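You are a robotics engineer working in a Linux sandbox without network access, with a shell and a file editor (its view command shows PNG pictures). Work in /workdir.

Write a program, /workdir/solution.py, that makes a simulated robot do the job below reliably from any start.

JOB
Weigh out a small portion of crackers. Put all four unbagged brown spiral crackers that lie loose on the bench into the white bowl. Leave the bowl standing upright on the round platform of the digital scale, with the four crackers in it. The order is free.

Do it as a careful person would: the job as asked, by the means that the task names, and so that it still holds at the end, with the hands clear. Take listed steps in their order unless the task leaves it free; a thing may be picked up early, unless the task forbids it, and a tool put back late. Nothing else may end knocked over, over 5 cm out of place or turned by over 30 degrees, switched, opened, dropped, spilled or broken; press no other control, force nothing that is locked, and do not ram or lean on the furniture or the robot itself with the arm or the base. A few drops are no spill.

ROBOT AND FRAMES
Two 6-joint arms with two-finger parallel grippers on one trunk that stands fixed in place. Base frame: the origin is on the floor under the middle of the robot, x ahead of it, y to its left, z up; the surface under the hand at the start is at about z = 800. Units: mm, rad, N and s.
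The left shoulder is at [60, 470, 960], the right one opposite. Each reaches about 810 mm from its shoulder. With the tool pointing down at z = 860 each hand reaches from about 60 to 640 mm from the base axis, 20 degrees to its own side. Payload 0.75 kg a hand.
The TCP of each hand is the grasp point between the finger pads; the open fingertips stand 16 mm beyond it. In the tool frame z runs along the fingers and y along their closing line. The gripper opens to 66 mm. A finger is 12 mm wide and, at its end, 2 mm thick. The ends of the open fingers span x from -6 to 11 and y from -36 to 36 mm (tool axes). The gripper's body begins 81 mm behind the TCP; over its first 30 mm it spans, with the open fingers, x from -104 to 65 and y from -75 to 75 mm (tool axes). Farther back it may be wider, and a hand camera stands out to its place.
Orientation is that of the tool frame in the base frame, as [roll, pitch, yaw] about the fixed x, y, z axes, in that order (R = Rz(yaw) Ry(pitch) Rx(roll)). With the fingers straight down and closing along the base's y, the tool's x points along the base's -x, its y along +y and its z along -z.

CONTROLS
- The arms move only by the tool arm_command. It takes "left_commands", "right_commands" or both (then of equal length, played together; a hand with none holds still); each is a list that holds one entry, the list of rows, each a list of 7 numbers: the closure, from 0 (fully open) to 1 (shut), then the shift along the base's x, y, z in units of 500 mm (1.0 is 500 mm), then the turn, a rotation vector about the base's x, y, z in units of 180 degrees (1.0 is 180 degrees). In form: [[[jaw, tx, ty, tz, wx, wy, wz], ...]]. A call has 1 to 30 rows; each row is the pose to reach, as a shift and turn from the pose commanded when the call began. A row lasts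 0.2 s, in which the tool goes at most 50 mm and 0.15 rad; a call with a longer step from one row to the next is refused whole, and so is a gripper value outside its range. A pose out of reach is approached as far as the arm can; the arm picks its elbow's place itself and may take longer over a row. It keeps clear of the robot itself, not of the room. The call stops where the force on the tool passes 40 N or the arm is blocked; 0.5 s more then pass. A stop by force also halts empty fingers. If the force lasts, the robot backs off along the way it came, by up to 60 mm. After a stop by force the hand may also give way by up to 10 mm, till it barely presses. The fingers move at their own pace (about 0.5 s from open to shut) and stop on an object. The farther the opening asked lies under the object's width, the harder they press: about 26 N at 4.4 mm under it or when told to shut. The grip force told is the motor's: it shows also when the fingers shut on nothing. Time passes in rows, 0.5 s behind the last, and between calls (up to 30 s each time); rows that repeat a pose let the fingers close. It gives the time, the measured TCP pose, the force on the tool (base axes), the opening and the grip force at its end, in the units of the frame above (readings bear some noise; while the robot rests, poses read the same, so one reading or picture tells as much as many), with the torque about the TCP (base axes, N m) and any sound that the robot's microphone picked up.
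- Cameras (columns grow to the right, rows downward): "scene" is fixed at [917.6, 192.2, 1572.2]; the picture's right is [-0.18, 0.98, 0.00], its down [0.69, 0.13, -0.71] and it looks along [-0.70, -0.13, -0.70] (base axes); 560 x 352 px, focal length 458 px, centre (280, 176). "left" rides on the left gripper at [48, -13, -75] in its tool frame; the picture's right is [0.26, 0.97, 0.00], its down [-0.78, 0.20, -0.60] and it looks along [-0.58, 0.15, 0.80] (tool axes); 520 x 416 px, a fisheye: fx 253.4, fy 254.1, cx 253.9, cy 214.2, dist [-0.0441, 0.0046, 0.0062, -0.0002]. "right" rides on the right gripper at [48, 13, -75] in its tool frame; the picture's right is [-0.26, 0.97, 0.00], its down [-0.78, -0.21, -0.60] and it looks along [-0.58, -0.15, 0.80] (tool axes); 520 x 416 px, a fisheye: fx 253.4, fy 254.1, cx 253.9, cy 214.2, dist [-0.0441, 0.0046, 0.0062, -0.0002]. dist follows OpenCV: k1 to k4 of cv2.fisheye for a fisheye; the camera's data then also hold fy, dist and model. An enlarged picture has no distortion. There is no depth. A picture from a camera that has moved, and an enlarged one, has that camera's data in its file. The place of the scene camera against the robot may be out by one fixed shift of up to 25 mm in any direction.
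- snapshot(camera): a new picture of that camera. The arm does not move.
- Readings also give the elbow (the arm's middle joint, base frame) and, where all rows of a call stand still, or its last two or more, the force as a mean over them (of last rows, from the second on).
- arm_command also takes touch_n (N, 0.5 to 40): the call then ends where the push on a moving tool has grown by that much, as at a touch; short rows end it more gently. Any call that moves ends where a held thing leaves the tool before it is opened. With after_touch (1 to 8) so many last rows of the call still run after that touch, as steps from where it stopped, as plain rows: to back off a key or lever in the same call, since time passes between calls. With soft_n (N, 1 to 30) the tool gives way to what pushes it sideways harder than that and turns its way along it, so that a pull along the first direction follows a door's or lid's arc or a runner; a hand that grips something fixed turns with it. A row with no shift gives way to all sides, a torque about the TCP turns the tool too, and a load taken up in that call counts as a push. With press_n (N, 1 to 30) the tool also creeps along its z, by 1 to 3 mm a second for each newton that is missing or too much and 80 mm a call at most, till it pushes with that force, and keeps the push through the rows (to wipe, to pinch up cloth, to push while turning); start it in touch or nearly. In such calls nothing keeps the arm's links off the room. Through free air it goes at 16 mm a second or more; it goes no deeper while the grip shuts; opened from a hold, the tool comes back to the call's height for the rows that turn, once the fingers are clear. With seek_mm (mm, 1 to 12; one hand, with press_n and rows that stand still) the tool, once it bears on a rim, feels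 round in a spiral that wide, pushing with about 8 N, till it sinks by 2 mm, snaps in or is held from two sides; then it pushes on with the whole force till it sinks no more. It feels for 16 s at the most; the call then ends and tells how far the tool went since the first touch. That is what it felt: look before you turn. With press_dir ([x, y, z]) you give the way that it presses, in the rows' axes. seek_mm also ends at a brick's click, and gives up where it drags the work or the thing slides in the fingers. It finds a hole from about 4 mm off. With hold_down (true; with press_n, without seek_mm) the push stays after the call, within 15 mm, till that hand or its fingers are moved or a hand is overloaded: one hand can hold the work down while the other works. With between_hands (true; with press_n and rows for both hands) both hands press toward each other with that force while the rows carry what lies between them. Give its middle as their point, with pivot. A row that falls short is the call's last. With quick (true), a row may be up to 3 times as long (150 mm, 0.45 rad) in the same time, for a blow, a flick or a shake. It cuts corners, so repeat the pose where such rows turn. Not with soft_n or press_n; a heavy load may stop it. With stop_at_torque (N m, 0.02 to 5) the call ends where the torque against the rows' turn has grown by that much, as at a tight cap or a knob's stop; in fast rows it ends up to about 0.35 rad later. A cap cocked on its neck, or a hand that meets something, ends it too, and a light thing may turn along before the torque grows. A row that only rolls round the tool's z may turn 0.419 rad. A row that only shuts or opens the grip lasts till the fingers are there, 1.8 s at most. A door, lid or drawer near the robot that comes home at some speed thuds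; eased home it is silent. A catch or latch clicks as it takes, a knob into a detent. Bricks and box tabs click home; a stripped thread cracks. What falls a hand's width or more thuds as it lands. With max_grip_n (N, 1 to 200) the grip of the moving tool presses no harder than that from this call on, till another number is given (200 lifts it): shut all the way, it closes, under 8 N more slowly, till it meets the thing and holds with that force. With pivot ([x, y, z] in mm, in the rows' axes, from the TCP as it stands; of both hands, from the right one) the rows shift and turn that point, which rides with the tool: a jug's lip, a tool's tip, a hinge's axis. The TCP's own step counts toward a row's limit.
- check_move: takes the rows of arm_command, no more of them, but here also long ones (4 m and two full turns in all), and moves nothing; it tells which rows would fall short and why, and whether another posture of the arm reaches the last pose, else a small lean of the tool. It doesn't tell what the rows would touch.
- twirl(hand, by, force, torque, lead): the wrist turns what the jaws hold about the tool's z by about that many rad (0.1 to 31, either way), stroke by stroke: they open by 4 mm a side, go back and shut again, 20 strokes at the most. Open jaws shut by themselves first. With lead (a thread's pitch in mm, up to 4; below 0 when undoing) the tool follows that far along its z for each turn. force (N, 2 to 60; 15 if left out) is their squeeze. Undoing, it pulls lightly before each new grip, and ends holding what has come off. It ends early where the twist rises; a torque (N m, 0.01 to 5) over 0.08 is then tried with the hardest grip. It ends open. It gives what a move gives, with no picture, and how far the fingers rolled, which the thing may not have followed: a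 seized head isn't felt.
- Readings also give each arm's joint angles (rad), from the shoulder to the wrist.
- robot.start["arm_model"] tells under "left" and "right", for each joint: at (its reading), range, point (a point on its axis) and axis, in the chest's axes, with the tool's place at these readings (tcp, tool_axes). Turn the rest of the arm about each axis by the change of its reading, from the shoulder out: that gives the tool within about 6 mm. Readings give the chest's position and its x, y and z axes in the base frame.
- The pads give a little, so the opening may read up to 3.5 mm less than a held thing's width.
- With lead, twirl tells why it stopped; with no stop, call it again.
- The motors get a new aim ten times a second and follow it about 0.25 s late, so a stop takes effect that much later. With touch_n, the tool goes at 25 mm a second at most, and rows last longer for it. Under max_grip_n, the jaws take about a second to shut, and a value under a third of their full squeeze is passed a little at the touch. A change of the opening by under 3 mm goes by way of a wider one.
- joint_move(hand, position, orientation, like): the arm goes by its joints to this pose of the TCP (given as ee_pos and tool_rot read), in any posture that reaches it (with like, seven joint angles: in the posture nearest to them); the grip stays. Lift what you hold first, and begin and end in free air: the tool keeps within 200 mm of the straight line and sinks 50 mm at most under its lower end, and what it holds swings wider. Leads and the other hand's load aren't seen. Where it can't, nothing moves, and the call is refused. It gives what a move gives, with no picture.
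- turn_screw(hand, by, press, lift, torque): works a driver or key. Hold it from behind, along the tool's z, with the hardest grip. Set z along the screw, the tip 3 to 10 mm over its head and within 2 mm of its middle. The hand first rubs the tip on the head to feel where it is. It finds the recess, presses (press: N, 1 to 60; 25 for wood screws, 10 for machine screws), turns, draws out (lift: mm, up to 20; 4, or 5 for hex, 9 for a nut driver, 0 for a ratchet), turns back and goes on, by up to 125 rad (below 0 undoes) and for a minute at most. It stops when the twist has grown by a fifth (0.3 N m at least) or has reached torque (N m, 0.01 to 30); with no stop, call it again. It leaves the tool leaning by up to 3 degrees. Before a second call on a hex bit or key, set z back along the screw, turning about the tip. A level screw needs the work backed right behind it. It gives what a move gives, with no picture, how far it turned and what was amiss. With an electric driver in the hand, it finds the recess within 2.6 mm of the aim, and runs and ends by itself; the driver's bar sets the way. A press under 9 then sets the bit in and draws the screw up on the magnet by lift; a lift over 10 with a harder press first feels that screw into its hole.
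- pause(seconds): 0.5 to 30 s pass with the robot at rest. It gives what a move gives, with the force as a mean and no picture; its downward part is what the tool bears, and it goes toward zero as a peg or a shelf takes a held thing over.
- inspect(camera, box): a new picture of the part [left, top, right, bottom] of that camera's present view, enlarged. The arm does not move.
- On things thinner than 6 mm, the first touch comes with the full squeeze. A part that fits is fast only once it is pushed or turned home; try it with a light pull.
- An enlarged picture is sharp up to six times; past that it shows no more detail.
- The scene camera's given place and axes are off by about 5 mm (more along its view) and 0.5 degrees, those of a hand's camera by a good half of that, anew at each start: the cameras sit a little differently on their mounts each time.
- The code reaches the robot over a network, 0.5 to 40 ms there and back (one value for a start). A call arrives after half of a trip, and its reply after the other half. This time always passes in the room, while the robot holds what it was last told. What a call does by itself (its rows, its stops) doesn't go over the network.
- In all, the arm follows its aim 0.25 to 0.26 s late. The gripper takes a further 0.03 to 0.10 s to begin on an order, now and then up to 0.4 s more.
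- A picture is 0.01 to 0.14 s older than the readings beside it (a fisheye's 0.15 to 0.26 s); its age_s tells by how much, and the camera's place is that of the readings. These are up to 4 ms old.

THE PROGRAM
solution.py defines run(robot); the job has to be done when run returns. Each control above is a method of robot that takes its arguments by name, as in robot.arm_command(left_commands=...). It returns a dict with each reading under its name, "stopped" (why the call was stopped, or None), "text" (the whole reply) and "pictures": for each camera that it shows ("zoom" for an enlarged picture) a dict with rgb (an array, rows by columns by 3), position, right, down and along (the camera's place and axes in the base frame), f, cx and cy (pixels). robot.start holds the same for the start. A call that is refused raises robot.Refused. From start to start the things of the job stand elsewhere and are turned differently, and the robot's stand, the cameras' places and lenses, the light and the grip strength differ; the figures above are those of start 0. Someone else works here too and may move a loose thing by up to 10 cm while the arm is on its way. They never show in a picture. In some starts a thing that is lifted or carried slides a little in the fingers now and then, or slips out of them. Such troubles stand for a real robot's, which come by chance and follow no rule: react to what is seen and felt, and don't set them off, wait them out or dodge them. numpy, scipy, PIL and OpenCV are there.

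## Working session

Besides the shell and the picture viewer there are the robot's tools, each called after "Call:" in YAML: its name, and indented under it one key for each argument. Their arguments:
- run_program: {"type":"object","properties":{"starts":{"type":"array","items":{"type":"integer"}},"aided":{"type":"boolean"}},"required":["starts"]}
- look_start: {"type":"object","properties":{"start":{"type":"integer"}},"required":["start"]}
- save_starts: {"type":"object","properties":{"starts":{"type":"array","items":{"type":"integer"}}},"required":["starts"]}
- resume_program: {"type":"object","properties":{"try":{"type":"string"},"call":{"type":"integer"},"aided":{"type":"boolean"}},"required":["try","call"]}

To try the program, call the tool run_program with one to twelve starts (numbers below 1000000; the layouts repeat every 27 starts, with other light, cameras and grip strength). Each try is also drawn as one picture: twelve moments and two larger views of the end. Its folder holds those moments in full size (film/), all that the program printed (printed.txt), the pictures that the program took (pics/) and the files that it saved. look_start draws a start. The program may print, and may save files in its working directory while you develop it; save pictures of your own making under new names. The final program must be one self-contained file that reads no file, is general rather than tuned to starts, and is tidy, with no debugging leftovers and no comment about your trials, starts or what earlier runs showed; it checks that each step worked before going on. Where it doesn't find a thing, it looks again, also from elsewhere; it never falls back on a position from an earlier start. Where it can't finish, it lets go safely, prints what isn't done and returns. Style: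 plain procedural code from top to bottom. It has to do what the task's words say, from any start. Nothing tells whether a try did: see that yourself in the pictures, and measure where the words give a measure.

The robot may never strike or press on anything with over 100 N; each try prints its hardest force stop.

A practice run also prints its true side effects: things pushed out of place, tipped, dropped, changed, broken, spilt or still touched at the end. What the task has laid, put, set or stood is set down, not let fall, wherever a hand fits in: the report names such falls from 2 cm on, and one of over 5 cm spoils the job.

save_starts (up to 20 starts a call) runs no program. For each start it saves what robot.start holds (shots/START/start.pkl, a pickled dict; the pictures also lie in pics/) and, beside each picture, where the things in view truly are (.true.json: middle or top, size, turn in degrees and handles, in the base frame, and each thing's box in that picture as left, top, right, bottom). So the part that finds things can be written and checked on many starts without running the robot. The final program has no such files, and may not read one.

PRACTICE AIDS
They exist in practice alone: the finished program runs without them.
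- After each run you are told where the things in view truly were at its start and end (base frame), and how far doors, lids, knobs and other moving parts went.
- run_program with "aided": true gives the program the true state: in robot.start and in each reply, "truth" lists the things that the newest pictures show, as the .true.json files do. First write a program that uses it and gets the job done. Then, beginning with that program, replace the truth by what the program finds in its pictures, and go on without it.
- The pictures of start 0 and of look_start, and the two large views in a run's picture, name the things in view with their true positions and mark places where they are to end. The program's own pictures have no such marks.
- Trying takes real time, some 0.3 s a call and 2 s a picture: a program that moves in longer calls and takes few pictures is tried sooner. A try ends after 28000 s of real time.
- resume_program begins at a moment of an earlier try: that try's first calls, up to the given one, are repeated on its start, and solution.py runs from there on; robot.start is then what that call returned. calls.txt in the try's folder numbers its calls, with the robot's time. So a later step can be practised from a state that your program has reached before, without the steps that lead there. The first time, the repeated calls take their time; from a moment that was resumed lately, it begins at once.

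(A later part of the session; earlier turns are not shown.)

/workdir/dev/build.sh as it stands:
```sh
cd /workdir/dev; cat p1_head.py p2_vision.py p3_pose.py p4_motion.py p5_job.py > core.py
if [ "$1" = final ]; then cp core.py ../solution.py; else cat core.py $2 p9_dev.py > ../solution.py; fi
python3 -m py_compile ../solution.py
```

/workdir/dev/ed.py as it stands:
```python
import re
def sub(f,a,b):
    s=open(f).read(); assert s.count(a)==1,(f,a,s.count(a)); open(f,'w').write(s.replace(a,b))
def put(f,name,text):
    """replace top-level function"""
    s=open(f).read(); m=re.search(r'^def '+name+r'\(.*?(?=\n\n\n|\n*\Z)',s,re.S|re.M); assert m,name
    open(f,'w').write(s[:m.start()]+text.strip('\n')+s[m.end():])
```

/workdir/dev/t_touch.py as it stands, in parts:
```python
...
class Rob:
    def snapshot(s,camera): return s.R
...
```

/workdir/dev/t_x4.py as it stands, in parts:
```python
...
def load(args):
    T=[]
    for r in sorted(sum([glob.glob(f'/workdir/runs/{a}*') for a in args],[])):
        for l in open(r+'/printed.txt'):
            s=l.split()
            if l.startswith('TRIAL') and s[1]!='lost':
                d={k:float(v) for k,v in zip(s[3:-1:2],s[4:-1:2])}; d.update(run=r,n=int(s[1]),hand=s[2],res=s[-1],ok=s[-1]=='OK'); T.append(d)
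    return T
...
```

Call:
run_program:
  starts: [120,121,122,123,124,125,126,127,128,129,130,131]

```text
start 120: the program ran to its end; ended at 379 s after 283 calls; force stops 0; side effects: none; picture: runs/041_start120/film.png
truly, at the start (base frame, mm): spiral cracker middle [399.0, -177.0, 802.0], turned -160.0 degrees; weighing bowl middle [254.0, -52.0, 828.0], turned 172.0 degrees; spiral cracker middle [224.0, -225.0, 803.0], turned -122.0 degrees; spiral cracker middle [322.0, -294.0, 803.0], turned 124.0 degrees; spiral cracker middle [257.0, 311.0, 803.0], turned -57.0 degrees; round scale platform middle [430.0, 120.0, 831.0], turned -90.0 degrees; power key middle [330.0, 101.0, 826.0], slid to -0.0 (shut 0.0, open 2.0); tare key middle [330.0, 78.0, 826.0], slid to -0.0 (shut 0.0, open 2.0); digital scale middle [400.0, 120.0, 814.0], turned -90.0 degrees; label bowl middle [623.0, 193.0, 822.0], turned -90.0 degrees; snack label middle [616.0, 197.0, 809.0], turned -80.0 degrees; snack label middle [627.0, 191.0, 810.0], turned -112.0 degrees; label backing middle [627.0, 191.0, 810.0], turned -112.0 degrees; bucket lid middle [422.0, -522.0, 981.0], turned -90.0 degrees; tape dispenser middle [673.0, 94.0, 822.0], turned -86.0 degrees; tape roll middle [688.0, 95.0, 833.0], turned to 0.0 degrees (shut 0.0, open 360.0)
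truly, at the end (base frame, mm): spiral cracker middle [425.0, 112.0, 847.0], turned -74.0 degrees; weighing bowl middle [433.0, 117.0, 864.0], turned -170.0 degrees; spiral cracker middle [427.0, 116.0, 842.0], turned -115.0 degrees; spiral cracker middle [424.0, 114.0, 852.0], turned 80.0 degrees; spiral cracker middle [426.0, 113.0, 858.0], turned 13.0 degrees; round scale platform middle [431.0, 119.0, 831.0], turned -90.0 degrees; bucket lid middle [422.0, -522.0, 981.0], turned -90.0 degrees; round flowered jar middle [419.0, -518.0, 886.0], turned 110.0 degrees; see-through lid middle [513.0, -341.0, 806.0], turned -42.0 degrees; cheese stick bag middle [552.0, 384.0, 813.0], turned 132.0 degrees; power key middle [330.0, 101.0, 826.0], slid to -0.0 (shut 0.0, open 2.0); digital scale middle [400.0, 120.0, 814.0], turned -90.0 degrees; tare key middle [330.0, 78.0, 826.0], slid to -0.0 (shut 0.0, open 2.0)
truly, parts that move: power key slides from 0 (shut) to 2 (open) mm: -0 at the start, -0 to -0 on the way, -0 at the end; tare key slides from 0 (shut) to 2 (open) mm: -0 at the start, -0 to -0 on the way, -0 at the end; tape roll turns from 0 (shut) to 360 (open) degrees: 0 at the start, 0 to 0 on the way, 0 at the end
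Setback: the cracker isn't held across its width
Done: the bowl stands on the scale with the four crackers in it.

start 121: the program ran to its end; ended at 318 s after 241 calls; force stops 0; side effects: none; picture: runs/041_start121/film.png
truly, at the start (base frame, mm): spiral cracker middle [445.0, -172.0, 802.0], turned 154.0 degrees; weighing bowl middle [341.0, -27.0, 828.0], turned -86.0 degrees; spiral cracker middle [316.0, -176.0, 803.0], turned -167.0 degrees; spiral cracker middle [285.0, -311.0, 803.0], turned 47.0 degrees; spiral cracker middle [456.0, 313.0, 803.0], turned 107.0 degrees; round scale platform middle [480.0, 120.0, 831.0], turned -90.0 degrees; power key middle [380.0, 101.0, 826.0], slid to -0.0 (shut 0.0, open 2.0); tare key middle [380.0, 78.0, 826.0], slid to -0.0 (shut 0.0, open 2.0); digital scale middle [450.0, 120.0, 814.0], turned -90.0 degrees; label bowl middle [672.0, 193.0, 822.0], turned -90.0 degrees; snack label middle [665.0, 197.0, 809.0], turned -80.0 degrees; label backing middle [665.0, 197.0, 809.0], turned -80.0 degrees; label backing middle [664.0, 199.0, 808.0], turned -30.0 degrees; snack label middle [670.0, 185.0, 809.0], turned -65.0 degrees; snack label middle [676.0, 191.0, 810.0], turned -112.0 degrees; label backing middle [676.0, 191.0, 810.0], turned -112.0 degrees
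truly, at the end (base frame, mm): spiral cracker middle [488.0, 107.0, 847.0], turned -105.0 degrees; weighing bowl middle [491.0, 105.0, 864.0], turned -78.0 degrees; spiral cracker middle [492.0, 106.0, 842.0], turned -135.0 degrees; spiral cracker middle [485.0, 103.0, 852.0], turned 53.0 degrees; spiral cracker middle [484.0, 106.0, 858.0], turned 157.0 degrees; round scale platform middle [480.0, 119.0, 831.0], turned -90.0 degrees; bucket lid middle [472.0, -522.0, 981.0], turned -90.0 degrees; round flowered jar middle [469.0, -518.0, 886.0], turned 110.0 degrees; see-through lid middle [563.0, -341.0, 806.0], turned -42.0 degrees; power key middle [380.0, 101.0, 826.0], slid to -0.0 (shut 0.0, open 2.0); tare key middle [380.0, 78.0, 826.0], slid to -0.0 (shut 0.0, open 2.0); digital scale middle [450.0, 120.0, 814.0], turned -90.0 degrees
truly, parts that move: power key slides from 0 (shut) to 2 (open) mm: -0 at the start, -0 to -0 on the way, -0 at the end; tare key slides from 0 (shut) to 2 (open) mm: -0 at the start, -0 to -0 on the way, -0 at the end
Done: the bowl stands on the scale with the four crackers in it.

start 122: the program ran to its end; ended at 374 s after 289 calls; force stops 0; side effects: none; picture: runs/041_start122/film.png
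truly, at the start (base frame, mm): spiral cracker middle [541.0, -94.0, 802.0], turned 26.0 degrees; weighing bowl middle [394.0, -69.0, 828.0], turned -64.0 degrees; spiral cracker middle [321.0, -246.0, 803.0], turned 159.0 degrees; spiral cracker middle [425.0, -222.0, 803.0], turned -166.0 degrees; spiral cracker middle [501.0, 274.0, 803.0], turned 124.0 degrees; round scale platform middle [530.0, 120.0, 831.0], turned -90.0 degrees; power key middle [430.0, 101.0, 826.0], slid to -0.0 (shut 0.0, open 2.0); tare key middle [430.0, 78.0, 826.0], slid to -0.0 (shut 0.0, open 2.0); digital scale middle [500.0, 120.0, 814.0], turned -90.0 degrees; bucket lid middle [522.0, -522.0, 981.0], turned -90.0 degrees
truly, at the end (base frame, mm): weighing bowl middle [535.0, 114.0, 864.0], turned -53.0 degrees; spiral cracker middle [527.0, 109.0, 852.0], turned -135.0 degrees; spiral cracker middle [543.0, 110.0, 857.0], turned 172.0 degrees; round scale platform middle [531.0, 119.0, 831.0], turned -90.0 degrees; bucket lid middle [522.0, -522.0, 981.0], turned -90.0 degrees; round flowered jar middle [519.0, -518.0, 886.0], turned 110.0 degrees; power key middle [430.0, 101.0, 826.0], slid to -0.0 (shut 0.0, open 2.0)
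truly, parts that move: power key slides from 0 (shut) to 2 (open) mm: -0 at the start, -0 to -0 on the way, -0 at the end; tare key slides from 0 (shut) to 2 (open) mm: -0 at the start, -0 to -0 on the way, -0 at the end; tape roll turns from 0 (shut) to 360 (open) degrees: 0 at the start, 0 to 0 on the way, 0 at the end; left stock cupboard door turns from 0 (shut) to 108 (open) degrees: 0 at the start, 0 to 0 on the way, 0 at the end; right stock cupboard door turns from 0 (shut) to 108 (open) degrees: 0 at the start, 0 to 0 on the way, 0 at the end
Done: the bowl stands on the scale with the four crackers in it.

start 123: the program ran to its end; ended at 309 s after 238 calls; force stops 0; side effects: spiral cracker was let fall 4 cm into its place; picture: runs/041_start123/film.png
truly, at the start (base frame, mm): spiral cracker middle [472.0, -174.0, 802.0], turned -64.0 degrees; weighing bowl middle [362.0, -30.0, 828.0], turned 88.0 degrees; spiral cracker middle [294.0, -157.0, 803.0], turned -14.0 degrees; spiral cracker middle [389.0, -284.0, 803.0], turned -28.0 degrees; spiral cracker middle [409.0, 382.0, 803.0], turned 179.0 degrees; round scale platform middle [480.0, 120.0, 831.0], turned -90.0 degrees; power key middle [380.0, 101.0, 826.0], slid to -0.0 (shut 0.0, open 2.0); tare key middle [380.0, 78.0, 826.0], slid to -0.0 (shut 0.0, open 2.0); digital scale middle [450.0, 120.0, 814.0], turned -90.0 degrees; label backing middle [664.0, 199.0, 808.0], turned -30.0 degrees; snack label middle [665.0, 197.0, 809.0], turned -80.0 degrees; label backing middle [665.0, 197.0, 809.0], turned -80.0 degrees; label bowl middle [672.0, 193.0, 822.0], turned -90.0 degrees; snack label middle [670.0, 185.0, 809.0], turned -65.0 degrees; snack label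 middle [676.0, 191.0, 810.0], turned -112.0 degrees; label backing middle [676.0, 191.0, 810.0], turned -112.0 degrees
truly, at the end (base frame, mm): weighing bowl middle [489.0, 115.0, 864.0], turned 102.0 degrees; spiral cracker middle [504.0, 111.0, 851.0], turned 148.0 degrees; spiral cracker middle [475.0, 115.0, 853.0], turned 171.0 degrees; round scale platform middle [481.0, 119.0, 831.0], turned -90.0 degrees; bucket lid middle [472.0, -522.0, 981.0], turned -90.0 degrees; round flowered jar middle [469.0, -518.0, 886.0], turned 110.0 degrees; power key middle [380.0, 101.0, 826.0], slid to -0.0 (shut 0.0, open 2.0); see-through lid middle [563.0, -341.0, 806.0], turned -42.0 degrees; tare key middle [380.0, 78.0, 826.0], slid to -0.0 (shut 0.0, open 2.0); digital scale middle [450.0, 120.0, 814.0], turned -90.0 degrees
truly, parts that move: power key slides from 0 (shut) to 2 (open) mm: -0 at the start, -0 to -0 on the way, -0 at the end; tare key slides from 0 (shut) to 2 (open) mm: -0 at the start, -0 to -0 on the way, -0 at the end; tape roll turns from 0 (shut) to 360 (open) degrees: 0 at the start, 0 to 0 on the way, 0 at the end
Setback: stopped in row 5 (right hand): the held thing left the tool; the commanded pose is now the measured one
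Done: the bowl stands on the scale with the four crackers in it.

start 124: the program ran to its end; ended at 296 s after 218 calls; force stops 0; side effects: none; picture: runs/041_start124/film.png
truly, at the start (base frame, mm): spiral cracker middle [483.0, -173.0, 802.0], turned 21.0 degrees; weighing bowl middle [336.0, -63.0, 828.0], turned -82.0 degrees; spiral cracker middle [324.0, -201.0, 803.0], turned 19.0 degrees; spiral cracker middle [305.0, -316.0, 803.0], turned 109.0 degrees; spiral cracker middle [379.0, 331.0, 803.0], turned 67.0 degrees; round scale platform middle [480.0, 120.0, 831.0], turned -90.0 degrees; power key middle [380.0, 101.0, 826.0], slid to -0.0 (shut 0.0, open 2.0); tare key middle [380.0, 78.0, 826.0], slid to -0.0 (shut 0.0, open 2.0); digital scale middle [450.0, 120.0, 814.0], turned -90.0 degrees; bucket lid middle [472.0, -522.0, 981.0], turned -90.0 degrees; see-through lid middle [563.0, -341.0, 806.0], turned -42.0 degrees; round flowered jar middle [469.0, -518.0, 886.0], turned 110.0 degrees; cracker crumb middle [645.0, -276.0, 803.0], turned -90.0 degrees; zip bag bundle middle [697.0, -159.0, 806.0], turned -91.0 degrees; label bowl middle [673.0, 193.0, 822.0], turned -90.0 degrees; snack label middle [666.0, 197.0, 809.0], turned -80.0 degrees
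truly, at the end (base frame, mm): spiral cracker middle [474.0, 112.0, 847.0], turned 98.0 degrees; weighing bowl middle [476.0, 118.0, 864.0], turned -77.0 degrees; spiral cracker middle [472.0, 123.0, 852.0], turned 47.0 degrees; spiral cracker middle [472.0, 119.0, 858.0], turned 161.0 degrees; round scale platform middle [480.0, 119.0, 831.0], turned -90.0 degrees; bucket lid middle [472.0, -522.0, 981.0], turned -90.0 degrees; round flowered jar middle [469.0, -518.0, 886.0], turned 110.0 degrees; see-through lid middle [563.0, -341.0, 806.0], turned -42.0 degrees; tare key middle [380.0, 78.0, 826.0], slid to -0.0 (shut 0.0, open 2.0); digital scale middle [450.0, 120.0, 814.0], turned -90.0 degrees
truly, parts that move: power key slides from 0 (shut) to 2 (open) mm: -0 at the start, -0 to -0 on the way, -0 at the end; tare key slides from 0 (shut) to 2 (open) mm: -0 at the start, -0 to -0 on the way, -0 at the end
Done: the bowl stands on the scale with the four crackers in it.

start 125: the program ran to its end; ended at 322 s after 241 calls; force stops 0; side effects: loose cracker was dropped, not set down; spiral cracker was let fall 6 cm into its place; picture: runs/041_start125/film.png
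truly, at the start (base frame, mm): spiral cracker middle [485.0, -103.0, 802.0], turned -175.0 degrees; weighing bowl middle [304.0, -36.0, 828.0], turned 3.0 degrees; spiral cracker middle [373.0, -175.0, 803.0], turned -131.0 degrees; spiral cracker middle [289.0, -304.0, 803.0], turned 177.0 degrees; spiral cracker middle [311.0, 285.0, 803.0], turned 56.0 degrees; round scale platform middle [480.0, 120.0, 831.0], turned -90.0 degrees; tare key middle [380.0, 78.0, 826.0], slid to -0.0 (shut 0.0, open 2.0); power key middle [380.0, 101.0, 826.0], slid to -0.0 (shut 0.0, open 2.0); digital scale middle [450.0, 120.0, 814.0], turned -90.0 degrees; bucket lid middle [472.0, -522.0, 981.0], turned -90.0 degrees; see-through lid middle [563.0, -341.0, 806.0], turned -42.0 degrees; round flowered jar middle [469.0, -518.0, 886.0], turned 110.0 degrees
truly, at the end (base frame, mm): spiral cracker middle [460.0, 116.0, 848.0], turned -75.0 degrees; weighing bowl middle [465.0, 116.0, 864.0], turned 13.0 degrees; spiral cracker middle [462.0, 118.0, 842.0], turned -98.0 degrees; spiral cracker middle [470.0, 95.0, 849.0], turned -156.0 degrees; spiral cracker middle [460.0, 112.0, 858.0], turned -176.0 degrees; round scale platform middle [481.0, 119.0, 831.0], turned -90.0 degrees; bucket lid middle [472.0, -522.0, 981.0], turned -90.0 degrees; round flowered jar middle [469.0, -518.0, 886.0], turned 110.0 degrees; see-through lid middle [563.0, -341.0, 806.0], turned -42.0 degrees; digital scale middle [450.0, 120.0, 814.0], turned -90.0 degrees
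truly, parts that move: tare key slides from 0 (shut) to 2 (open) mm: -0 at the start, -0 to -0 on the way, -0 at the end; power key slides from 0 (shut) to 2 (open) mm: -0 at the start, -0 to -0 on the way, -0 at the end; tape roll turns from 0 (shut) to 360 (open) degrees: 0 at the start, 0 to 0 on the way, 0 at the end
Setback: stopped in row 5 (right hand): the held thing left the tool; the commanded pose is now the measured one
Done: the bowl stands on the scale with the four crackers in it.

start 126: the program ran to its end; ended at 335 s after 259 calls; force stops 0; side effects: none; picture: runs/041_start126/film.png
truly, at the start (base frame, mm): spiral cracker middle [540.0, -178.0, 802.0], turned 154.0 degrees; weighing bowl middle [419.0, -44.0, 828.0], turned 113.0 degrees; spiral cracker middle [438.0, -240.0, 803.0], turned 82.0 degrees; spiral cracker middle [337.0, -289.0, 803.0], turned -153.0 degrees; spiral cracker middle [460.0, 269.0, 803.0], turned -154.0 degrees; round scale platform middle [530.0, 120.0, 831.0], turned -90.0 degrees; power key middle [430.0, 101.0, 826.0], slid to -0.0 (shut 0.0, open 2.0); tare key middle [430.0, 78.0, 826.0], slid to -0.0 (shut 0.0, open 2.0); digital scale middle [500.0, 120.0, 814.0], turned -90.0 degrees; bucket lid middle [522.0, -522.0, 981.0], turned -90.0 degrees; see-through lid middle [613.0, -341.0, 806.0], turned -42.0 degrees; round flowered jar middle [519.0, -518.0, 886.0], turned 110.0 degrees
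truly, at the end (base frame, mm): weighing bowl middle [534.0, 119.0, 864.0], turned 112.0 degrees; spiral cracker middle [533.0, 121.0, 847.0], turned 44.0 degrees; spiral cracker middle [531.0, 120.0, 852.0], turned -179.0 degrees; spiral cracker middle [525.0, 118.0, 858.0], turned 174.0 degrees; round scale platform middle [530.0, 119.0, 831.0], turned -90.0 degrees; bucket lid middle [522.0, -522.0, 981.0], turned -90.0 degrees; round flowered jar middle [519.0, -518.0, 886.0], turned 110.0 degrees; power key middle [430.0, 101.0, 826.0], slid to -0.0 (shut 0.0, open 2.0)
truly, parts that move: power key slides from 0 (shut) to 2 (open) mm: -0 at the start, -0 to -0 on the way, -0 at the end; tare key slides from 0 (shut) to 2 (open) mm: -0 at the start, -0 to -0 on the way, -0 at the end; tape roll turns from 0 (shut) to 360 (open) degrees: 0 at the start, 0 to 0 on the way, 0 at the end; right stock cupboard door turns from 0 (shut) to 108 (open) degrees: 0 at the start, 0 to 0 on the way, 0 at the end; left stock cupboard door turns from 0 (shut) to 108 (open) degrees: 0 at the start, 0 to 0 on the way, 0 at the end
Done: the bowl stands on the scale with the four crackers in it.

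start 127: the program ran to its end; ended at 448 s after 342 calls; force stops 0; side effects: none; picture: runs/041_start127/film.png
truly, at the start (base frame, mm): spiral cracker middle [548.0, -97.0, 802.0], turned 118.0 degrees; weighing bowl middle [410.0, 0.0, 828.0], turned -90.0 degrees; spiral cracker middle [403.0, -113.0, 803.0], turned 20.0 degrees; spiral cracker middle [357.0, -253.0, 803.0], turned -166.0 degrees; spiral cracker middle [425.0, 343.0, 803.0], turned -92.0 degrees; round scale platform middle [530.0, 170.0, 831.0], turned -90.0 degrees; tare key middle [430.0, 128.0, 826.0], slid to -0.0 (shut 0.0, open 2.0); power key middle [430.0, 151.0, 826.0], slid to -0.0 (shut 0.0, open 2.0); digital scale middle [500.0, 170.0, 814.0], turned -90.0 degrees; bucket lid middle [522.0, -472.0, 981.0], turned -90.0 degrees; see-through lid middle [613.0, -291.0, 806.0], turned -42.0 degrees; round flowered jar middle [519.0, -468.0, 886.0], turned 110.0 degrees; cracker crumb middle [695.0, -226.0, 803.0], turned -90.0 degrees
truly, at the end (base frame, mm): spiral cracker middle [521.0, 167.0, 847.0], turned 68.0 degrees; weighing bowl middle [527.0, 171.0, 864.0], turned -79.0 degrees; spiral cracker middle [532.0, 175.0, 842.0], turned 48.0 degrees; spiral cracker middle [522.0, 169.0, 852.0], turned -137.0 degrees; spiral cracker middle [529.0, 170.0, 859.0], turned 1.0 degrees; round scale platform middle [531.0, 169.0, 831.0], turned -90.0 degrees; bucket lid middle [522.0, -472.0, 981.0], turned -90.0 degrees; round flowered jar middle [519.0, -468.0, 886.0], turned 110.0 degrees; tare key middle [430.0, 128.0, 826.0], slid to -0.0 (shut 0.0, open 2.0); digital scale middle [500.0, 170.0, 814.0], turned -90.0 degrees
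truly, parts that move: tare key slides from 0 (shut) to 2 (open) mm: -0 at the start, -0 to -0 on the way, -0 at the end; power key slides from 0 (shut) to 2 (open) mm: -0 at the start, -0 to -0 on the way, -0 at the end; right stock cupboard door turns from 0 (shut) to 108 (open) degrees: 0 at the start, 0 to 0 on the way, 0 at the end; left stock cupboard door turns from 0 (shut) to 108 (open) degrees: 0 at the start, 0 to 0 on the way, 0 at the end; tape roll turns from 0 (shut) to 360 (open) degrees: 0 at the start, 0 to 0 on the way, 0 at the end
Setback: stopped in row 3 (right hand): the held thing left the tool; the commanded pose is now the measured one
Setback: the cracker isn't held across its width
Done: the bowl stands on the scale with the four crackers in it.

start 128: the program ran to its end; ended at 303 s after 231 calls; force stops 0; side effects: none; picture: runs/041_start128/film.png
truly, at the start (base frame, mm): spiral cracker middle [417.0, -175.0, 802.0], turned 8.0 degrees; weighing bowl middle [346.0, -34.0, 828.0], turned 96.0 degrees; spiral cracker middle [282.0, -207.0, 803.0], turned -69.0 degrees; spiral cracker middle [327.0, -299.0, 803.0], turned 49.0 degrees; spiral cracker middle [371.0, 341.0, 803.0], turned 107.0 degrees; round scale platform middle [430.0, 120.0, 831.0], turned -90.0 degrees; power key middle [330.0, 101.0, 826.0], slid to -0.0 (shut 0.0, open 2.0); tare key middle [330.0, 78.0, 826.0], slid to -0.0 (shut 0.0, open 2.0); digital scale middle [400.0, 120.0, 814.0], turned -90.0 degrees; see-through lid middle [513.0, -341.0, 806.0], turned -42.0 degrees; label bowl middle [623.0, 193.0, 822.0], turned -90.0 degrees; snack label middle [616.0, 197.0, 809.0], turned -80.0 degrees; snack label middle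 [627.0, 191.0, 810.0], turned -112.0 degrees; cracker crumb middle [595.0, -276.0, 803.0], turned -90.0 degrees; bucket lid middle [422.0, -522.0, 981.0], turned -90.0 degrees; zip bag bundle middle [647.0, -159.0, 806.0], turned -91.0 degrees
truly, at the end (base frame, mm): spiral cracker middle [437.0, 115.0, 842.0], turned 67.0 degrees; weighing bowl middle [440.0, 117.0, 864.0], turned 103.0 degrees; spiral cracker middle [425.0, 112.0, 852.0], turned 44.0 degrees; spiral cracker middle [436.0, 118.0, 857.0], turned 151.0 degrees; round scale platform middle [431.0, 119.0, 831.0], turned -90.0 degrees; bucket lid middle [422.0, -522.0, 981.0], turned -90.0 degrees; round flowered jar middle [419.0, -518.0, 886.0], turned 110.0 degrees; see-through lid middle [513.0, -341.0, 806.0], turned -42.0 degrees; cheese stick bag middle [552.0, 384.0, 813.0], turned 132.0 degrees; power key middle [330.0, 101.0, 826.0], slid to -0.0 (shut 0.0, open 2.0); digital scale middle [400.0, 120.0, 814.0], turned -90.0 degrees; tare key middle [330.0, 78.0, 826.0], slid to -0.0 (shut 0.0, open 2.0)
truly, parts that move: power key slides from 0 (shut) to 2 (open) mm: -0 at the start, -0 to -0 on the way, -0 at the end; tare key slides from 0 (shut) to 2 (open) mm: -0 at the start, -0 to -0 on the way, -0 at the end; tape roll turns from 0 (shut) to 360 (open) degrees: 0 at the start, 0 to 0 on the way, 0 at the end
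Done: the bowl stands on the scale with the four crackers in it.

start 129: the program ran to its end; ended at 428 s after 323 calls; force stops 0; side effects: none; picture: runs/041_start129/film.png
truly, at the start (base frame, mm): spiral cracker middle [375.0, -257.0, 802.0], turned 107.0 degrees; weighing bowl middle [373.0, -48.0, 828.0], turned 2.0 degrees; spiral cracker middle [376.0, -157.0, 803.0], turned -163.0 degrees; spiral cracker middle [278.0, -251.0, 803.0], turned 73.0 degrees; spiral cracker middle [458.0, 396.0, 803.0], turned -74.0 degrees; round scale platform middle [480.0, 120.0, 831.0], turned -90.0 degrees; power key middle [380.0, 101.0, 826.0], slid to -0.0 (shut 0.0, open 2.0); tare key middle [380.0, 78.0, 826.0], slid to -0.0 (shut 0.0, open 2.0); digital scale middle [450.0, 120.0, 814.0], turned -90.0 degrees; see-through lid middle [563.0, -341.0, 806.0], turned -42.0 degrees; bucket lid middle [472.0, -522.0, 981.0], turned -90.0 degrees; round flowered jar middle [469.0, -518.0, 886.0], turned 110.0 degrees; cracker crumb middle [645.0, -276.0, 803.0], turned -90.0 degrees; zip bag bundle middle [697.0, -159.0, 806.0], turned -91.0 degrees; zip bag middle [713.0, -161.0, 813.0]; zip bag middle [719.0, -162.0, 813.0]
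truly, at the end (base frame, mm): weighing bowl middle [490.0, 117.0, 864.0], turned 13.0 degrees; spiral cracker middle [484.0, 113.0, 842.0], turned -107.0 degrees; spiral cracker middle [474.0, 117.0, 852.0], turned 37.0 degrees; spiral cracker middle [512.0, 125.0, 849.0], turned -52.0 degrees; round scale platform middle [481.0, 119.0, 831.0], turned -90.0 degrees; bucket lid middle [472.0, -522.0, 981.0], turned -90.0 degrees; round flowered jar middle [469.0, -518.0, 886.0], turned 110.0 degrees; see-through lid middle [563.0, -341.0, 806.0], turned -42.0 degrees; digital scale middle [450.0, 120.0, 814.0], turned -90.0 degrees
truly, parts that move: power key slides from 0 (shut) to 2 (open) mm: -0 at the start, -0 to -0 on the way, -0 at the end; tare key slides from 0 (shut) to 2 (open) mm: -0 at the start, -0 to -0 on the way, -0 at the end
Setback: the cracker isn't held across its width
Done: the bowl stands on the scale with the four crackers in it.

start 130: the program ran to its end; ended at 368 s after 294 calls; force stops 0; side effects: none; picture: runs/041_start130/film.png
truly, at the start (base frame, mm): spiral cracker middle [537.0, -81.0, 802.0], turned 7.0 degrees; weighing bowl middle [418.0, -31.0, 828.0], turned -85.0 degrees; spiral cracker middle [422.0, -164.0, 803.0], turned 31.0 degrees; spiral cracker middle [413.0, -243.0, 803.0], turned 0.0 degrees; spiral cracker middle [337.0, 290.0, 803.0], turned -52.0 degrees; round scale platform middle [530.0, 120.0, 831.0], turned -90.0 degrees; power key middle [430.0, 101.0, 826.0], slid to -0.0 (shut 0.0, open 2.0); tare key middle [430.0, 78.0, 826.0], slid to -0.0 (shut 0.0, open 2.0); digital scale middle [500.0, 120.0, 814.0], turned -90.0 degrees; see-through lid middle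 [613.0, -341.0, 806.0], turned -42.0 degrees; bucket lid middle [522.0, -522.0, 981.0], turned -90.0 degrees
truly, at the end (base frame, mm): spiral cracker middle [532.0, 110.0, 842.0], turned 86.0 degrees; weighing bowl middle [534.0, 118.0, 864.0], turned -73.0 degrees; spiral cracker middle [536.0, 121.0, 847.0], turned 60.0 degrees; spiral cracker middle [537.0, 115.0, 853.0], turned 37.0 degrees; spiral cracker middle [519.0, 119.0, 855.0], turned 10.0 degrees; round scale platform middle [531.0, 119.0, 831.0], turned -90.0 degrees; bucket lid middle [522.0, -522.0, 981.0], turned -90.0 degrees; round flowered jar middle [519.0, -518.0, 886.0], turned 110.0 degrees; power key middle [430.0, 101.0, 826.0], slid to -0.0 (shut 0.0, open 2.0)
truly, parts that move: power key slides from 0 (shut) to 2 (open) mm: -0 at the start, -0 to -0 on the way, -0 at the end; tare key slides from 0 (shut) to 2 (open) mm: -0 at the start, -0 to -0 on the way, -0 at the end; tape roll turns from 0 (shut) to 360 (open) degrees: 0 at the start, 0 to 0 on the way, 0 at the end; left stock cupboard door turns from 0 (shut) to 108 (open) degrees: 0 at the start, 0 to 0 on the way, 0 at the end
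Done: the bowl stands on the scale with the four crackers in it.

start 131: the program ran to its end; ended at 327 s after 251 calls; force stops 0; side effects: none; picture: runs/041_start131/film.png
truly, at the start (base frame, mm): spiral cracker middle [443.0, -125.0, 802.0], turned -26.0 degrees; weighing bowl middle [368.0, 14.0, 828.0], turned -172.0 degrees; spiral cracker middle [306.0, -138.0, 803.0], turned 37.0 degrees; spiral cracker middle [281.0, -272.0, 803.0], turned -143.0 degrees; spiral cracker middle [458.0, 450.0, 803.0], turned -81.0 degrees; round scale platform middle [480.0, 170.0, 831.0], turned -90.0 degrees; power key middle [380.0, 151.0, 826.0], slid to -0.0 (shut 0.0, open 2.0); tare key middle [380.0, 128.0, 826.0], slid to -0.0 (shut 0.0, open 2.0); digital scale middle [450.0, 170.0, 814.0], turned -90.0 degrees; see-through lid middle [563.0, -291.0, 806.0], turned -42.0 degrees; bucket lid middle [472.0, -472.0, 981.0], turned -90.0 degrees; round flowered jar middle [469.0, -468.0, 886.0], turned 110.0 degrees; snack label middle [665.0, 247.0, 809.0], turned -80.0 degrees; label bowl middle [672.0, 243.0, 822.0], turned -90.0 degrees; zip bag bundle middle [697.0, -109.0, 806.0], turned -91.0 degrees; snack label middle [676.0, 241.0, 810.0], turned -112.0 degrees
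truly, at the end (base frame, mm): weighing bowl middle [471.0, 165.0, 864.0], turned -163.0 degrees; spiral cracker middle [471.0, 164.0, 852.0], turned -129.0 degrees; spiral cracker middle [474.0, 162.0, 858.0], turned -29.0 degrees; round scale platform middle [480.0, 169.0, 831.0], turned -90.0 degrees; bucket lid middle [472.0, -472.0, 981.0], turned -90.0 degrees; round flowered jar middle [469.0, -468.0, 886.0], turned 110.0 degrees; digital scale middle [450.0, 170.0, 814.0], turned -90.0 degrees; see-through lid middle [563.0, -291.0, 806.0], turned -42.0 degrees
truly, parts that move: power key slides from 0 (shut) to 2 (open) mm: -0 at the start, -0 to -0 on the way, -0 at the end; tare key slides from 0 (shut) to 2 (open) mm: -0 at the start, -0 to -0 on the way, -0 at the end; tape roll turns from 0 (shut) to 360 (open) degrees: 0 at the start, 0 to 0 on the way, 0 at the end
Done: the bowl stands on the scale with the four crackers in it.
```

```bash
cd /workdir/dev; cp ../solution.py /workdir/dev/final_041.py; cat mkreplay.py; python3 - <<'EOF'
import pickle,numpy as np
np.set_printoptions(suppress=True,precision=1,linewidth=200)
for r,n in (('036_start105',109),('040_start119',248),('031_start107',145)):
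    L=pickle.load(open(f'/workdir/runs/{r}/log.pkl','rb'))
    k,a,R=L[n]; h='left' if 'left_commands' in a else 'right'
    print(r,k); print(np.array(a[h+'_commands'][0])[:,1:4]*500)
    P=[x[2] for x in L[:n] if x[0]=='arm_command'][-1]
    print('moved',np.array(R[h+'_ee_pos'])-P[h+'_ee_pos'],R['time_s'],L[n-1][2].get('time_s'),R[h+'_finger_gap'],P[h+'_finger_gap']); print(R['text'][:300])
EOF
```

```text
import sys,pickle
run,a,b=sys.argv[1],int(sys.argv[2]),int(sys.argv[3])
L=pickle.load(open(f'/workdir/runs/{run}/log.pkl','rb'))
C=[(k,x) for k,x,R in L[a:b+1]]
open('/workdir/solution.py','w').write(f'''
CALLS={C!r}
def show(robot, n):
    r=robot.snapshot(camera="left")
    print(n,[(x['name'][:6],[int(v) for v in x['centre']],x['tilt']) for x in r['truth'] if x['name'] in ('spiral cracker','weighing bowl')])
def run(robot):
    show(robot,{a-1})
    for i,(k,a) in enumerate(CALLS):
        r=getattr(robot,k)(**a); print(r['time_s'] if 'time_s' in r else '', r.get('left_ee_pos'), r.get('left_finger_gap'), [l for l in r['text'].split('\\n') if 'heard' in l or 'sound' in l])
        show(robot,{a}+i)
''')
036_start105 arm_command
[[ 10.8  13.7  -6.1]
 [ 29.   36.8 -16.4]
 [ 41.3  53.9 -38.8]
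 [ 48.3  63.7 -52.9]
 [ 48.3  63.7 -52.9]]
moved [ 38.4  49.8 -49.1] 130.3 None 27.9 41.1
time_s: 130.3
left_ee_pos: [245.0, 422.1, 1086.9]
left_tool_rot: [-3.121, -0.04, 2.922]
left_wrist_force: [0.4, -0.3, -0.4]
left_ft_torque: [0.03, 0.01, -0.02]
left_finger_gap: 66.0
left_finger_force: 0.1
left_joint angles: [0.23, -0.524, 0.0, 1.972, 0.023, 1.735, 0.014]
left_elbow: [-35.9, 492.0, 1
040_start119 arm_command
[[ -0.4 -16.8  -5.1]
 [ -1.1 -45.2 -13.8]
 [ -1.1 -68.1 -31.9]
 [ -1.  -81.  -43.9]
 [ -1.  -81.  -43.9]]
moved [  0.  -76.7 -45. ] 327.0 None 27.8 38.6
time_s: 327.0
left_ee_pos: [443.8, 127.9, 885.0]
left_tool_rot: [3.119, -0.101, 2.583]
left_wrist_force: [3.3, -3.6, -1.2]
left_ft_torque: [-0.15, -0.38, 0.0]
left_finger_gap: 27.8
left_finger_force: 0.1
left_joint angles: [0.73, 0.716, 0.0, 1.07, -0.005, 1.461, 0.169]
left_elbow: [239.9, 308.9, 114
031_start107 arm_command
[[ -0.2  17.1  -6.2]
 [ -0.6  45.8 -16.7]
 [  0.3  68.  -37.1]
 [  1.1  80.5 -50.2]
 [  1.1  80.5 -50.2]]
moved [  1.2  79.4 -51.4] 180.9 None 29.6 46.0
time_s: 180.9
left_ee_pos: [249.1, 425.5, 1087.0]
left_tool_rot: [3.061, -0.019, 2.831]
left_wrist_force: [1.4, -0.5, 0.2]
left_ft_torque: [-0.01, -0.01, -0.01]
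left_finger_gap: 66.1
left_finger_force: 0.1
left_joint angles: [0.314, -0.529, 0.0, 1.976, -0.082, 1.716, -0.009]
left_elbow: [-34.9, 501.
```

```bash
cd /workdir/dev; cat > mkx.py <<'EOF'
import sys,pickle
run,n,mode=sys.argv[1],int(sys.argv[2]),sys.argv[3]
k,a,R=pickle.load(open(f'/workdir/runs/{run}/log.pkl','rb'))[n]
h='left' if 'left_commands' in a else 'right'; rows=a[h+'_commands'][0]
if mode=='level': rows=[r[:3]+[0.01]+r[4:] for r in rows]
open('/workdir/solution.py','w').write(f'''
def show(robot):
    r=robot.snapshot(camera="{h}")
    print([(x['name'][:6],[round(v,1) for v in x['centre']],x['tilt']) for x in r['truth'] if x['name'] in ('spiral cracker','weighing bowl')])
def run(robot):
    r=robot.arm_command({h}_commands=[{rows!r}]); print(r['time_s'],r['{h}_ee_pos'],r['{h}_finger_gap'],r['{h}_finger_force'],r['stopped'])
    show(robot)
''')
EOF
python3 mkx.py 036_start105 109 level
```

```text
(no output)
```

Call:
resume_program:
  try: "036_start105"
  call: 108
  aided: true

```text
start 105: the program ran to its end; ended at 130 s after 2 calls; force stops 0; side effects: loose cracker was dropped, not set down; spiral cracker was let fall 7 cm into its place; picture: runs/042_start105/film.png
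truly, at the start (base frame, mm): spiral cracker middle [382.0, -118.0, 802.0], turned 178.0 degrees; weighing bowl middle [343.0, -3.0, 828.0], turned 3.0 degrees; spiral cracker middle [324.0, -206.0, 803.0], turned -117.0 degrees; spiral cracker middle [248.0, -153.0, 803.0], turned 108.0 degrees; spiral cracker middle [248.0, 373.0, 803.0], turned 65.0 degrees; round scale platform middle [430.0, 170.0, 831.0], turned -90.0 degrees; tare key middle [330.0, 128.0, 826.0], slid to -0.0 (shut 0.0, open 2.0); power key middle [330.0, 151.0, 826.0], slid to -0.0 (shut 0.0, open 2.0); digital scale middle [400.0, 170.0, 814.0], turned -90.0 degrees; see-through lid middle [513.0, -291.0, 806.0], turned -42.0 degrees; cracker crumb middle [595.0, -226.0, 803.0], turned -90.0 degrees; zip bag bundle middle [647.0, -109.0, 806.0], turned -91.0 degrees; bucket lid middle [422.0, -472.0, 981.0], turned -90.0 degrees; zip bag middle [663.0, -111.0, 813.0]; zip bag middle [669.0, -112.0, 813.0]; zip bag middle [672.0, -106.0, 812.0]
truly, at the end (base frame, mm): spiral cracker middle [340.0, -4.0, 806.0], turned -128.0 degrees; weighing bowl middle [343.0, -3.0, 828.0], turned 3.0 degrees; spiral cracker middle [324.0, -206.0, 803.0], turned -117.0 degrees; spiral cracker middle [339.0, -6.0, 811.0], turned 153.0 degrees; spiral cracker middle [248.0, 373.0, 803.0], turned 65.0 degrees; round scale platform middle [430.0, 170.0, 831.0], turned -90.0 degrees; tare key middle [330.0, 128.0, 826.0], slid to -0.0 (shut 0.0, open 2.0); power key middle [330.0, 151.0, 826.0], slid to -0.0 (shut 0.0, open 2.0); digital scale middle [400.0, 170.0, 814.0], turned -90.0 degrees; zip bag bundle middle [647.0, -109.0, 806.0], turned -91.0 degrees; see-through lid middle [513.0, -291.0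, 806.0], turned -42.0 degrees; zip bag middle [663.0, -111.0, 813.0]; zip bag middle [669.0, -112.0, 813.0]; zip bag middle [672.0, -106.0, 812.0]; tape dispenser middle [673.0, 144.0, 822.0], turned -86.0 degrees; tape roll middle [688.0, 145.0, 833.0], turned to 0.0 degrees (shut 0.0, open 360.0)
truly, parts that move: tare key slides from 0 (shut) to 2 (open) mm: -0 at the start, -0 to -0 on the way, -0 at the end; power key slides from 0 (shut) to 2 (open) mm: -0 at the start, -0 to -0 on the way, -0 at the end; tape roll turns from 0 (shut) to 360 (open) degrees: 0 at the start, 0 to 0 on the way, 0 at the end
130.3 [334.4, -14.2, 885.3] 27.9 0.1 stopped in row 5 (right hand): the held thing left the tool; the commanded pose is now the measured one
[('spiral', [340.0, -4.0, 806.0], 0), ('weighi', [343.0, -3.0, 828.0], 0), ('spiral', [324.0, -206.0, 803.0], 0), ('spiral', [339.0, -6.0, 811.0], 0), ('spiral', [248.0, 373.0, 803.0], 0)]
```

```bash
cd /workdir/dev; python3 mkx.py 040_start119 248 level
```

```text
(no output)
```

Call:
resume_program:
  try: "040_start119"
  call: 247
  aided: true

```text
start 119: the program ran to its end; ended at 327 s after 2 calls; force stops 0; side effects: loose cracker is still touched; picture: runs/043_start119/film.png
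truly, at the start (base frame, mm): spiral cracker middle [451.0, -126.0, 802.0], turned -167.0 degrees; weighing bowl middle [314.0, -98.0, 828.0], turned 25.0 degrees; spiral cracker middle [271.0, -257.0, 803.0], turned -164.0 degrees; spiral cracker middle [333.0, -321.0, 803.0], turned 3.0 degrees; spiral cracker middle [392.0, 364.0, 803.0], turned -148.0 degrees; round scale platform middle [430.0, 120.0, 831.0], turned -90.0 degrees; power key middle [330.0, 101.0, 826.0], slid to -0.0 (shut 0.0, open 2.0); tare key middle [330.0, 78.0, 826.0], slid to -0.0 (shut 0.0, open 2.0); digital scale middle [400.0, 120.0, 814.0], turned -90.0 degrees; bucket lid middle [422.0, -522.0, 981.0], turned -90.0 degrees; label bowl middle [623.0, 193.0, 822.0], turned -90.0 degrees; snack label middle [616.0, 197.0, 809.0], turned -80.0 degrees; label backing middle [616.0, 197.0, 809.0], turned -80.0 degrees; label backing middle [615.0, 199.0, 808.0], turned -30.0 degrees; snack label middle [621.0, 185.0, 809.0], turned -65.0 degrees; snack label middle [627.0, 191.0, 810.0], turned -112.0 degrees
truly, at the end (base frame, mm): spiral cracker middle [455.0, 91.0, 854.0], turned -18.0 degrees; weighing bowl middle [439.0, 122.0, 864.0], turned 40.0 degrees; spiral cracker middle [443.0, 102.0, 851.0], turned -135.0 degrees; spiral cracker middle [442.0, 118.0, 850.0], turned 40.0 degrees; spiral cracker middle [433.0, 127.0, 919.0], turned 155.0 degrees; round scale platform middle [431.0, 119.0, 831.0], turned -90.0 degrees; digital scale middle [400.0, 120.0, 814.0], turned -90.0 degrees; power key middle [330.0, 101.0, 826.0], slid to -0.0 (shut 0.0, open 2.0); tare key middle [330.0, 78.0, 826.0], slid to -0.0 (shut 0.0, open 2.0); label bowl middle [623.0, 193.0,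 822.0], turned -90.0 degrees; snack label middle [616.0, 197.0, 809.0], turned -80.0 degrees; label backing middle [616.0, 197.0, 809.0], turned -80.0 degrees; label backing middle [615.0, 199.0, 808.0], turned -30.0 degrees; snack label middle [621.0, 185.0, 809.0], turned -65.0 degrees; bucket lid middle [422.0, -522.0, 981.0], turned -90.0 degrees; snack label middle [627.0, 191.0, 810.0], turned -112.0 degrees
truly, parts that move: power key slides from 0 (shut) to 2 (open) mm: -0 at the start, -0 to -0 on the way, -0 at the end; tare key slides from 0 (shut) to 2 (open) mm: -0 at the start, -0 to -0 on the way, -0 at the end; tape roll turns from 0 (shut) to 360 (open) degrees: 0 at the start, 0 to 0 on the way, 0 at the end
326.9 [445.2, 124.3, 932.9] 38.6 2.4 None
[('spiral', [455.0, 91.0, 854.0], 31), ('weighi', [439.0, 122.0, 864.0], 0), ('spiral', [443.0, 102.0, 851.0], 31), ('spiral', [442.0, 118.0, 850.0], 26), ('spiral', [433.0, 127.0, 919.0], 3)]
```

```bash
cd /workdir/dev; sh build.sh final; md5sum ../solution.py
```

```text
60c0c3a54601918ba7d03aed309a0519  ../solution.py
```

```bash
cd /workdir/dev; cat > t_cross.py <<'EOF'
import sys,pickle,numpy as np,glob,re
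np.set_printoptions(suppress=True,precision=1,linewidth=200)
rows=[]
for r in sorted(sum([glob.glob(f'/workdir/runs/{a}*') for a in sys.argv[1:]],[])):
    try: L=pickle.load(open(r+'/log.pkl','rb'))
    except Exception: continue
    read=None
    for n,(k,a,R) in enumerate(L):
        if k!='snapshot': read=R; continue
        h=a['camera']
        if h=='scene' or not (20<read[h+'_finger_gap']<55 and read[h+'_finger_force']>1) or L[n+1][0]!='arm_command': continue
        T=R['truth']; B=[t for t in T if t['name']=='weighing bowl']; C=[t for t in T if t['name']=='spiral cracker' and abs(t['centre'][2]-read[h+'_ee_pos'][2]+14)<14]
        m=next(i for i in range(n+1,len(L)) if L[i][0]=='snapshot'); B2=[t for t in L[m][2]['truth'] if t['name']=='weighing bowl']
        if not(B and C and B2): continue
        c=np.array(C[0]['centre'])-B[0]['centre']+[0,0,28.4]; rw=np.array(L[n+1][1][h+'_commands'][0])[:,1:4]*500
        path=c+np.vstack([np.linspace(p,q,20) for p,q in zip(np.vstack([np.zeros(3),rw]),rw)])
        rr=np.linalg.norm(path[:,:2],axis=1); i=np.argmax(path[:,2]<59.5)
        rows.append((r.split('/')[-1],n,round(rr[0]),round(c[2]),C[0]['tilt'],round(path[np.argmax(rr<67),2]),round(path[np.argmax(rr<42),2]),round(rr[i]),np.array(B2[0]['centre'])-B[0]['centre'],'SLIP' if L[n+1][2]['stopped'] else ''))
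print('r0 z0 tilt z@67 z@42 r@rimlevel'); print(np.percentile([x[2:8] for x in rows],[0,5,50,95,100],axis=0),len(rows))
for x in rows:
    if x[-1] or abs(x[-2]).max()>0.5 or x[7]>35: print(*x)
EOF
python3 t_cross.py 028 029 030 031 036 040
python3 - <<'EOF'
from ed import *
sub('mkx.py',"open('/workdir/solution.py'","if mode=='up': rows=[r[:3]+[-r[3]]+r[4:] for r in rows]; rows[-1][3]+=0.03; rows[-2][3]+=0.03\nopen('/workdir/solution.py'")
EOF
python3 mkx.py 040_start119 248 up
```

```text
r0 z0 tilt z@67 z@42 r@rimlevel
[[ 54.   73.    0.   70.   63.   18. ]
 [ 76.8  75.    0.   72.   66.   23. ]
 [ 83.   83.    2.   78.   68.   28. ]
 [ 89.2  90.2  14.   84.2  73.   33. ]
 [128.  133.  179.  133.  133.  128. ]] 138
029_start24 180 128 79 3 127 79 128 [0. 0. 0.] 
029_start24 182 54 133 4 133 133 54 [0. 0. 0.] SLIP
031_start107 144 79 82 0 78 68 26 [0. 0. 0.] SLIP
031_start110 157 87 83 0 76 65 36 [0. 0. 0.] 
036_start105 108 83 81 1 76 67 31 [-2. -2.  0.] SLIP
040_start119 247 85 81 2 75 68 30 [0. 0. 0.] SLIP
```

Call:
resume_program:
  try: "040_start119"
  call: 247
  aided: true

```text
start 119: the program ran to its end; ended at 327 s after 2 calls; force stops 0; side effects: loose cracker is still touched; picture: runs/044_start119/film.png
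truly, at the start (base frame, mm): spiral cracker middle [451.0, -126.0, 802.0], turned -167.0 degrees; weighing bowl middle [314.0, -98.0, 828.0], turned 25.0 degrees; spiral cracker middle [271.0, -257.0, 803.0], turned -164.0 degrees; spiral cracker middle [333.0, -321.0, 803.0], turned 3.0 degrees; spiral cracker middle [392.0, 364.0, 803.0], turned -148.0 degrees; round scale platform middle [430.0, 120.0, 831.0], turned -90.0 degrees; power key middle [330.0, 101.0, 826.0], slid to -0.0 (shut 0.0, open 2.0); tare key middle [330.0, 78.0, 826.0], slid to -0.0 (shut 0.0, open 2.0); digital scale middle [400.0, 120.0, 814.0], turned -90.0 degrees; bucket lid middle [422.0, -522.0, 981.0], turned -90.0 degrees; label bowl middle [623.0, 193.0, 822.0], turned -90.0 degrees; snack label middle [616.0, 197.0, 809.0], turned -80.0 degrees; label backing middle [616.0, 197.0, 809.0], turned -80.0 degrees; label backing middle [615.0, 199.0, 808.0], turned -30.0 degrees; snack label middle [621.0, 185.0, 809.0], turned -65.0 degrees; snack label middle [627.0, 191.0, 810.0], turned -112.0 degrees
truly, at the end (base frame, mm): spiral cracker middle [455.0, 91.0, 854.0], turned -18.0 degrees; weighing bowl middle [439.0, 122.0, 864.0], turned 40.0 degrees; spiral cracker middle [443.0, 102.0, 851.0], turned -135.0 degrees; spiral cracker middle [442.0, 118.0, 850.0], turned 40.0 degrees; spiral cracker middle [434.0, 127.0, 974.0], turned 156.0 degrees; round scale platform middle [431.0, 119.0, 831.0], turned -90.0 degrees; digital scale middle [400.0, 120.0, 814.0], turned -90.0 degrees; power key middle [330.0, 101.0, 826.0], slid to -0.0 (shut 0.0, open 2.0); tare key middle [330.0, 78.0, 826.0], slid to -0.0 (shut 0.0, open 2.0); bucket lid middle [422.0, -522.0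, 981.0], turned -90.0 degrees; label bowl middle [623.0, 193.0, 822.0], turned -90.0 degrees; snack label middle [616.0, 197.0, 809.0], turned -80.0 degrees; label backing middle [616.0, 197.0, 809.0], turned -80.0 degrees; label backing middle [615.0, 199.0, 808.0], turned -30.0 degrees; snack label middle [621.0, 185.0, 809.0], turned -65.0 degrees; snack label middle [627.0, 191.0, 810.0], turned -112.0 degrees
truly, parts that move: power key slides from 0 (shut) to 2 (open) mm: -0 at the start, -0 to -0 on the way, -0 at the end; tare key slides from 0 (shut) to 2 (open) mm: -0 at the start, -0 to -0 on the way, -0 at the end
326.9 [446.7, 124.0, 987.0] 38.6 2.6 None
[('spiral', [455.0, 91.0, 854.0], 31), ('weighi', [439.0, 122.0, 864.0], 0), ('spiral', [443.0, 102.0, 851.0], 31), ('spiral', [442.0, 118.0, 850.0], 26), ('spiral', [434.0, 127.0, 974.0], 2)]
```

```bash
cd /workdir/dev; sh build.sh final; md5sum ../solution.py
```

```text
60c0c3a54601918ba7d03aed309a0519  ../solution.py
```

```bash
cd /workdir/dev; python3 - <<'EOF'
from ed import *
sub('mkx.py',"open('/workdir/solution.py'","if mode=='away': rows=[[r[0],-r[1],-r[2]]+r[3:] for r in rows]\nopen('/workdir/solution.py'")
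EOF
python3 mkx.py 040_start119 248 away
```

```text
(no output)
```

Call:
resume_program:
  try: "040_start119"
  call: 247
  aided: true

```text
start 119: the program ran to its end; ended at 327 s after 2 calls; force stops 0; side effects: loose cracker is still touched; picture: runs/045_start119/film.png
truly, at the start (base frame, mm): spiral cracker middle [451.0, -126.0, 802.0], turned -167.0 degrees; weighing bowl middle [314.0, -98.0, 828.0], turned 25.0 degrees; spiral cracker middle [271.0, -257.0, 803.0], turned -164.0 degrees; spiral cracker middle [333.0, -321.0, 803.0], turned 3.0 degrees; spiral cracker middle [392.0, 364.0, 803.0], turned -148.0 degrees; round scale platform middle [430.0, 120.0, 831.0], turned -90.0 degrees; power key middle [330.0, 101.0, 826.0], slid to -0.0 (shut 0.0, open 2.0); tare key middle [330.0, 78.0, 826.0], slid to -0.0 (shut 0.0, open 2.0); digital scale middle [400.0, 120.0, 814.0], turned -90.0 degrees; bucket lid middle [422.0, -522.0, 981.0], turned -90.0 degrees; label bowl middle [623.0, 193.0, 822.0], turned -90.0 degrees; snack label middle [616.0, 197.0, 809.0], turned -80.0 degrees; label backing middle [616.0, 197.0, 809.0], turned -80.0 degrees; label backing middle [615.0, 199.0, 808.0], turned -30.0 degrees; snack label middle [621.0, 185.0, 809.0], turned -65.0 degrees; snack label middle [627.0, 191.0, 810.0], turned -112.0 degrees
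truly, at the end (base frame, mm): spiral cracker middle [455.0, 91.0, 854.0], turned -18.0 degrees; weighing bowl middle [439.0, 122.0, 864.0], turned 40.0 degrees; spiral cracker middle [443.0, 102.0, 851.0], turned -135.0 degrees; spiral cracker middle [442.0, 118.0, 850.0], turned 40.0 degrees; spiral cracker middle [433.0, 287.0, 863.0], turned 156.0 degrees; round scale platform middle [431.0, 119.0, 831.0], turned -90.0 degrees; digital scale middle [400.0, 120.0, 814.0], turned -90.0 degrees; cheese stick bag middle [552.0, 384.0, 813.0], turned 132.0 degrees; label backing middle [615.0, 199.0, 808.0], turned -30.0 degrees; snack label middle [616.0, 197.0, 809.0], turned -80.0 degrees; label backing middle [616.0, 197.0, 809.0], turned -80.0 degrees; label bowl middle [623.0, 193.0, 822.0], turned -90.0 degrees; snack label middle [621.0, 185.0, 809.0], turned -65.0 degrees; snack label middle [627.0, 191.0, 810.0], turned -112.0 degrees; label backing middle [627.0, 191.0, 810.0], turned -112.0 degrees; power key middle [330.0, 101.0, 826.0], slid to -0.0 (shut 0.0, open 2.0)
truly, parts that move: power key slides from 0 (shut) to 2 (open) mm: -0 at the start, -0 to -0 on the way, -0 at the end; tare key slides from 0 (shut) to 2 (open) mm: -0 at the start, -0 to -0 on the way, -0 at the end
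326.9 [444.5, 283.9, 875.7] 38.6 2.6 None
[('spiral', [455.0, 91.0, 854.0], 31), ('weighi', [439.0, 122.0, 864.0], 0), ('spiral', [443.0, 102.0, 851.0], 31), ('spiral', [442.0, 118.0, 850.0], 26), ('spiral', [433.0, 287.0, 863.0], 3)]
```

```bash
cd /workdir/dev; python3 mkx.py 040_start119 248 same
```

```text
(no output)
```

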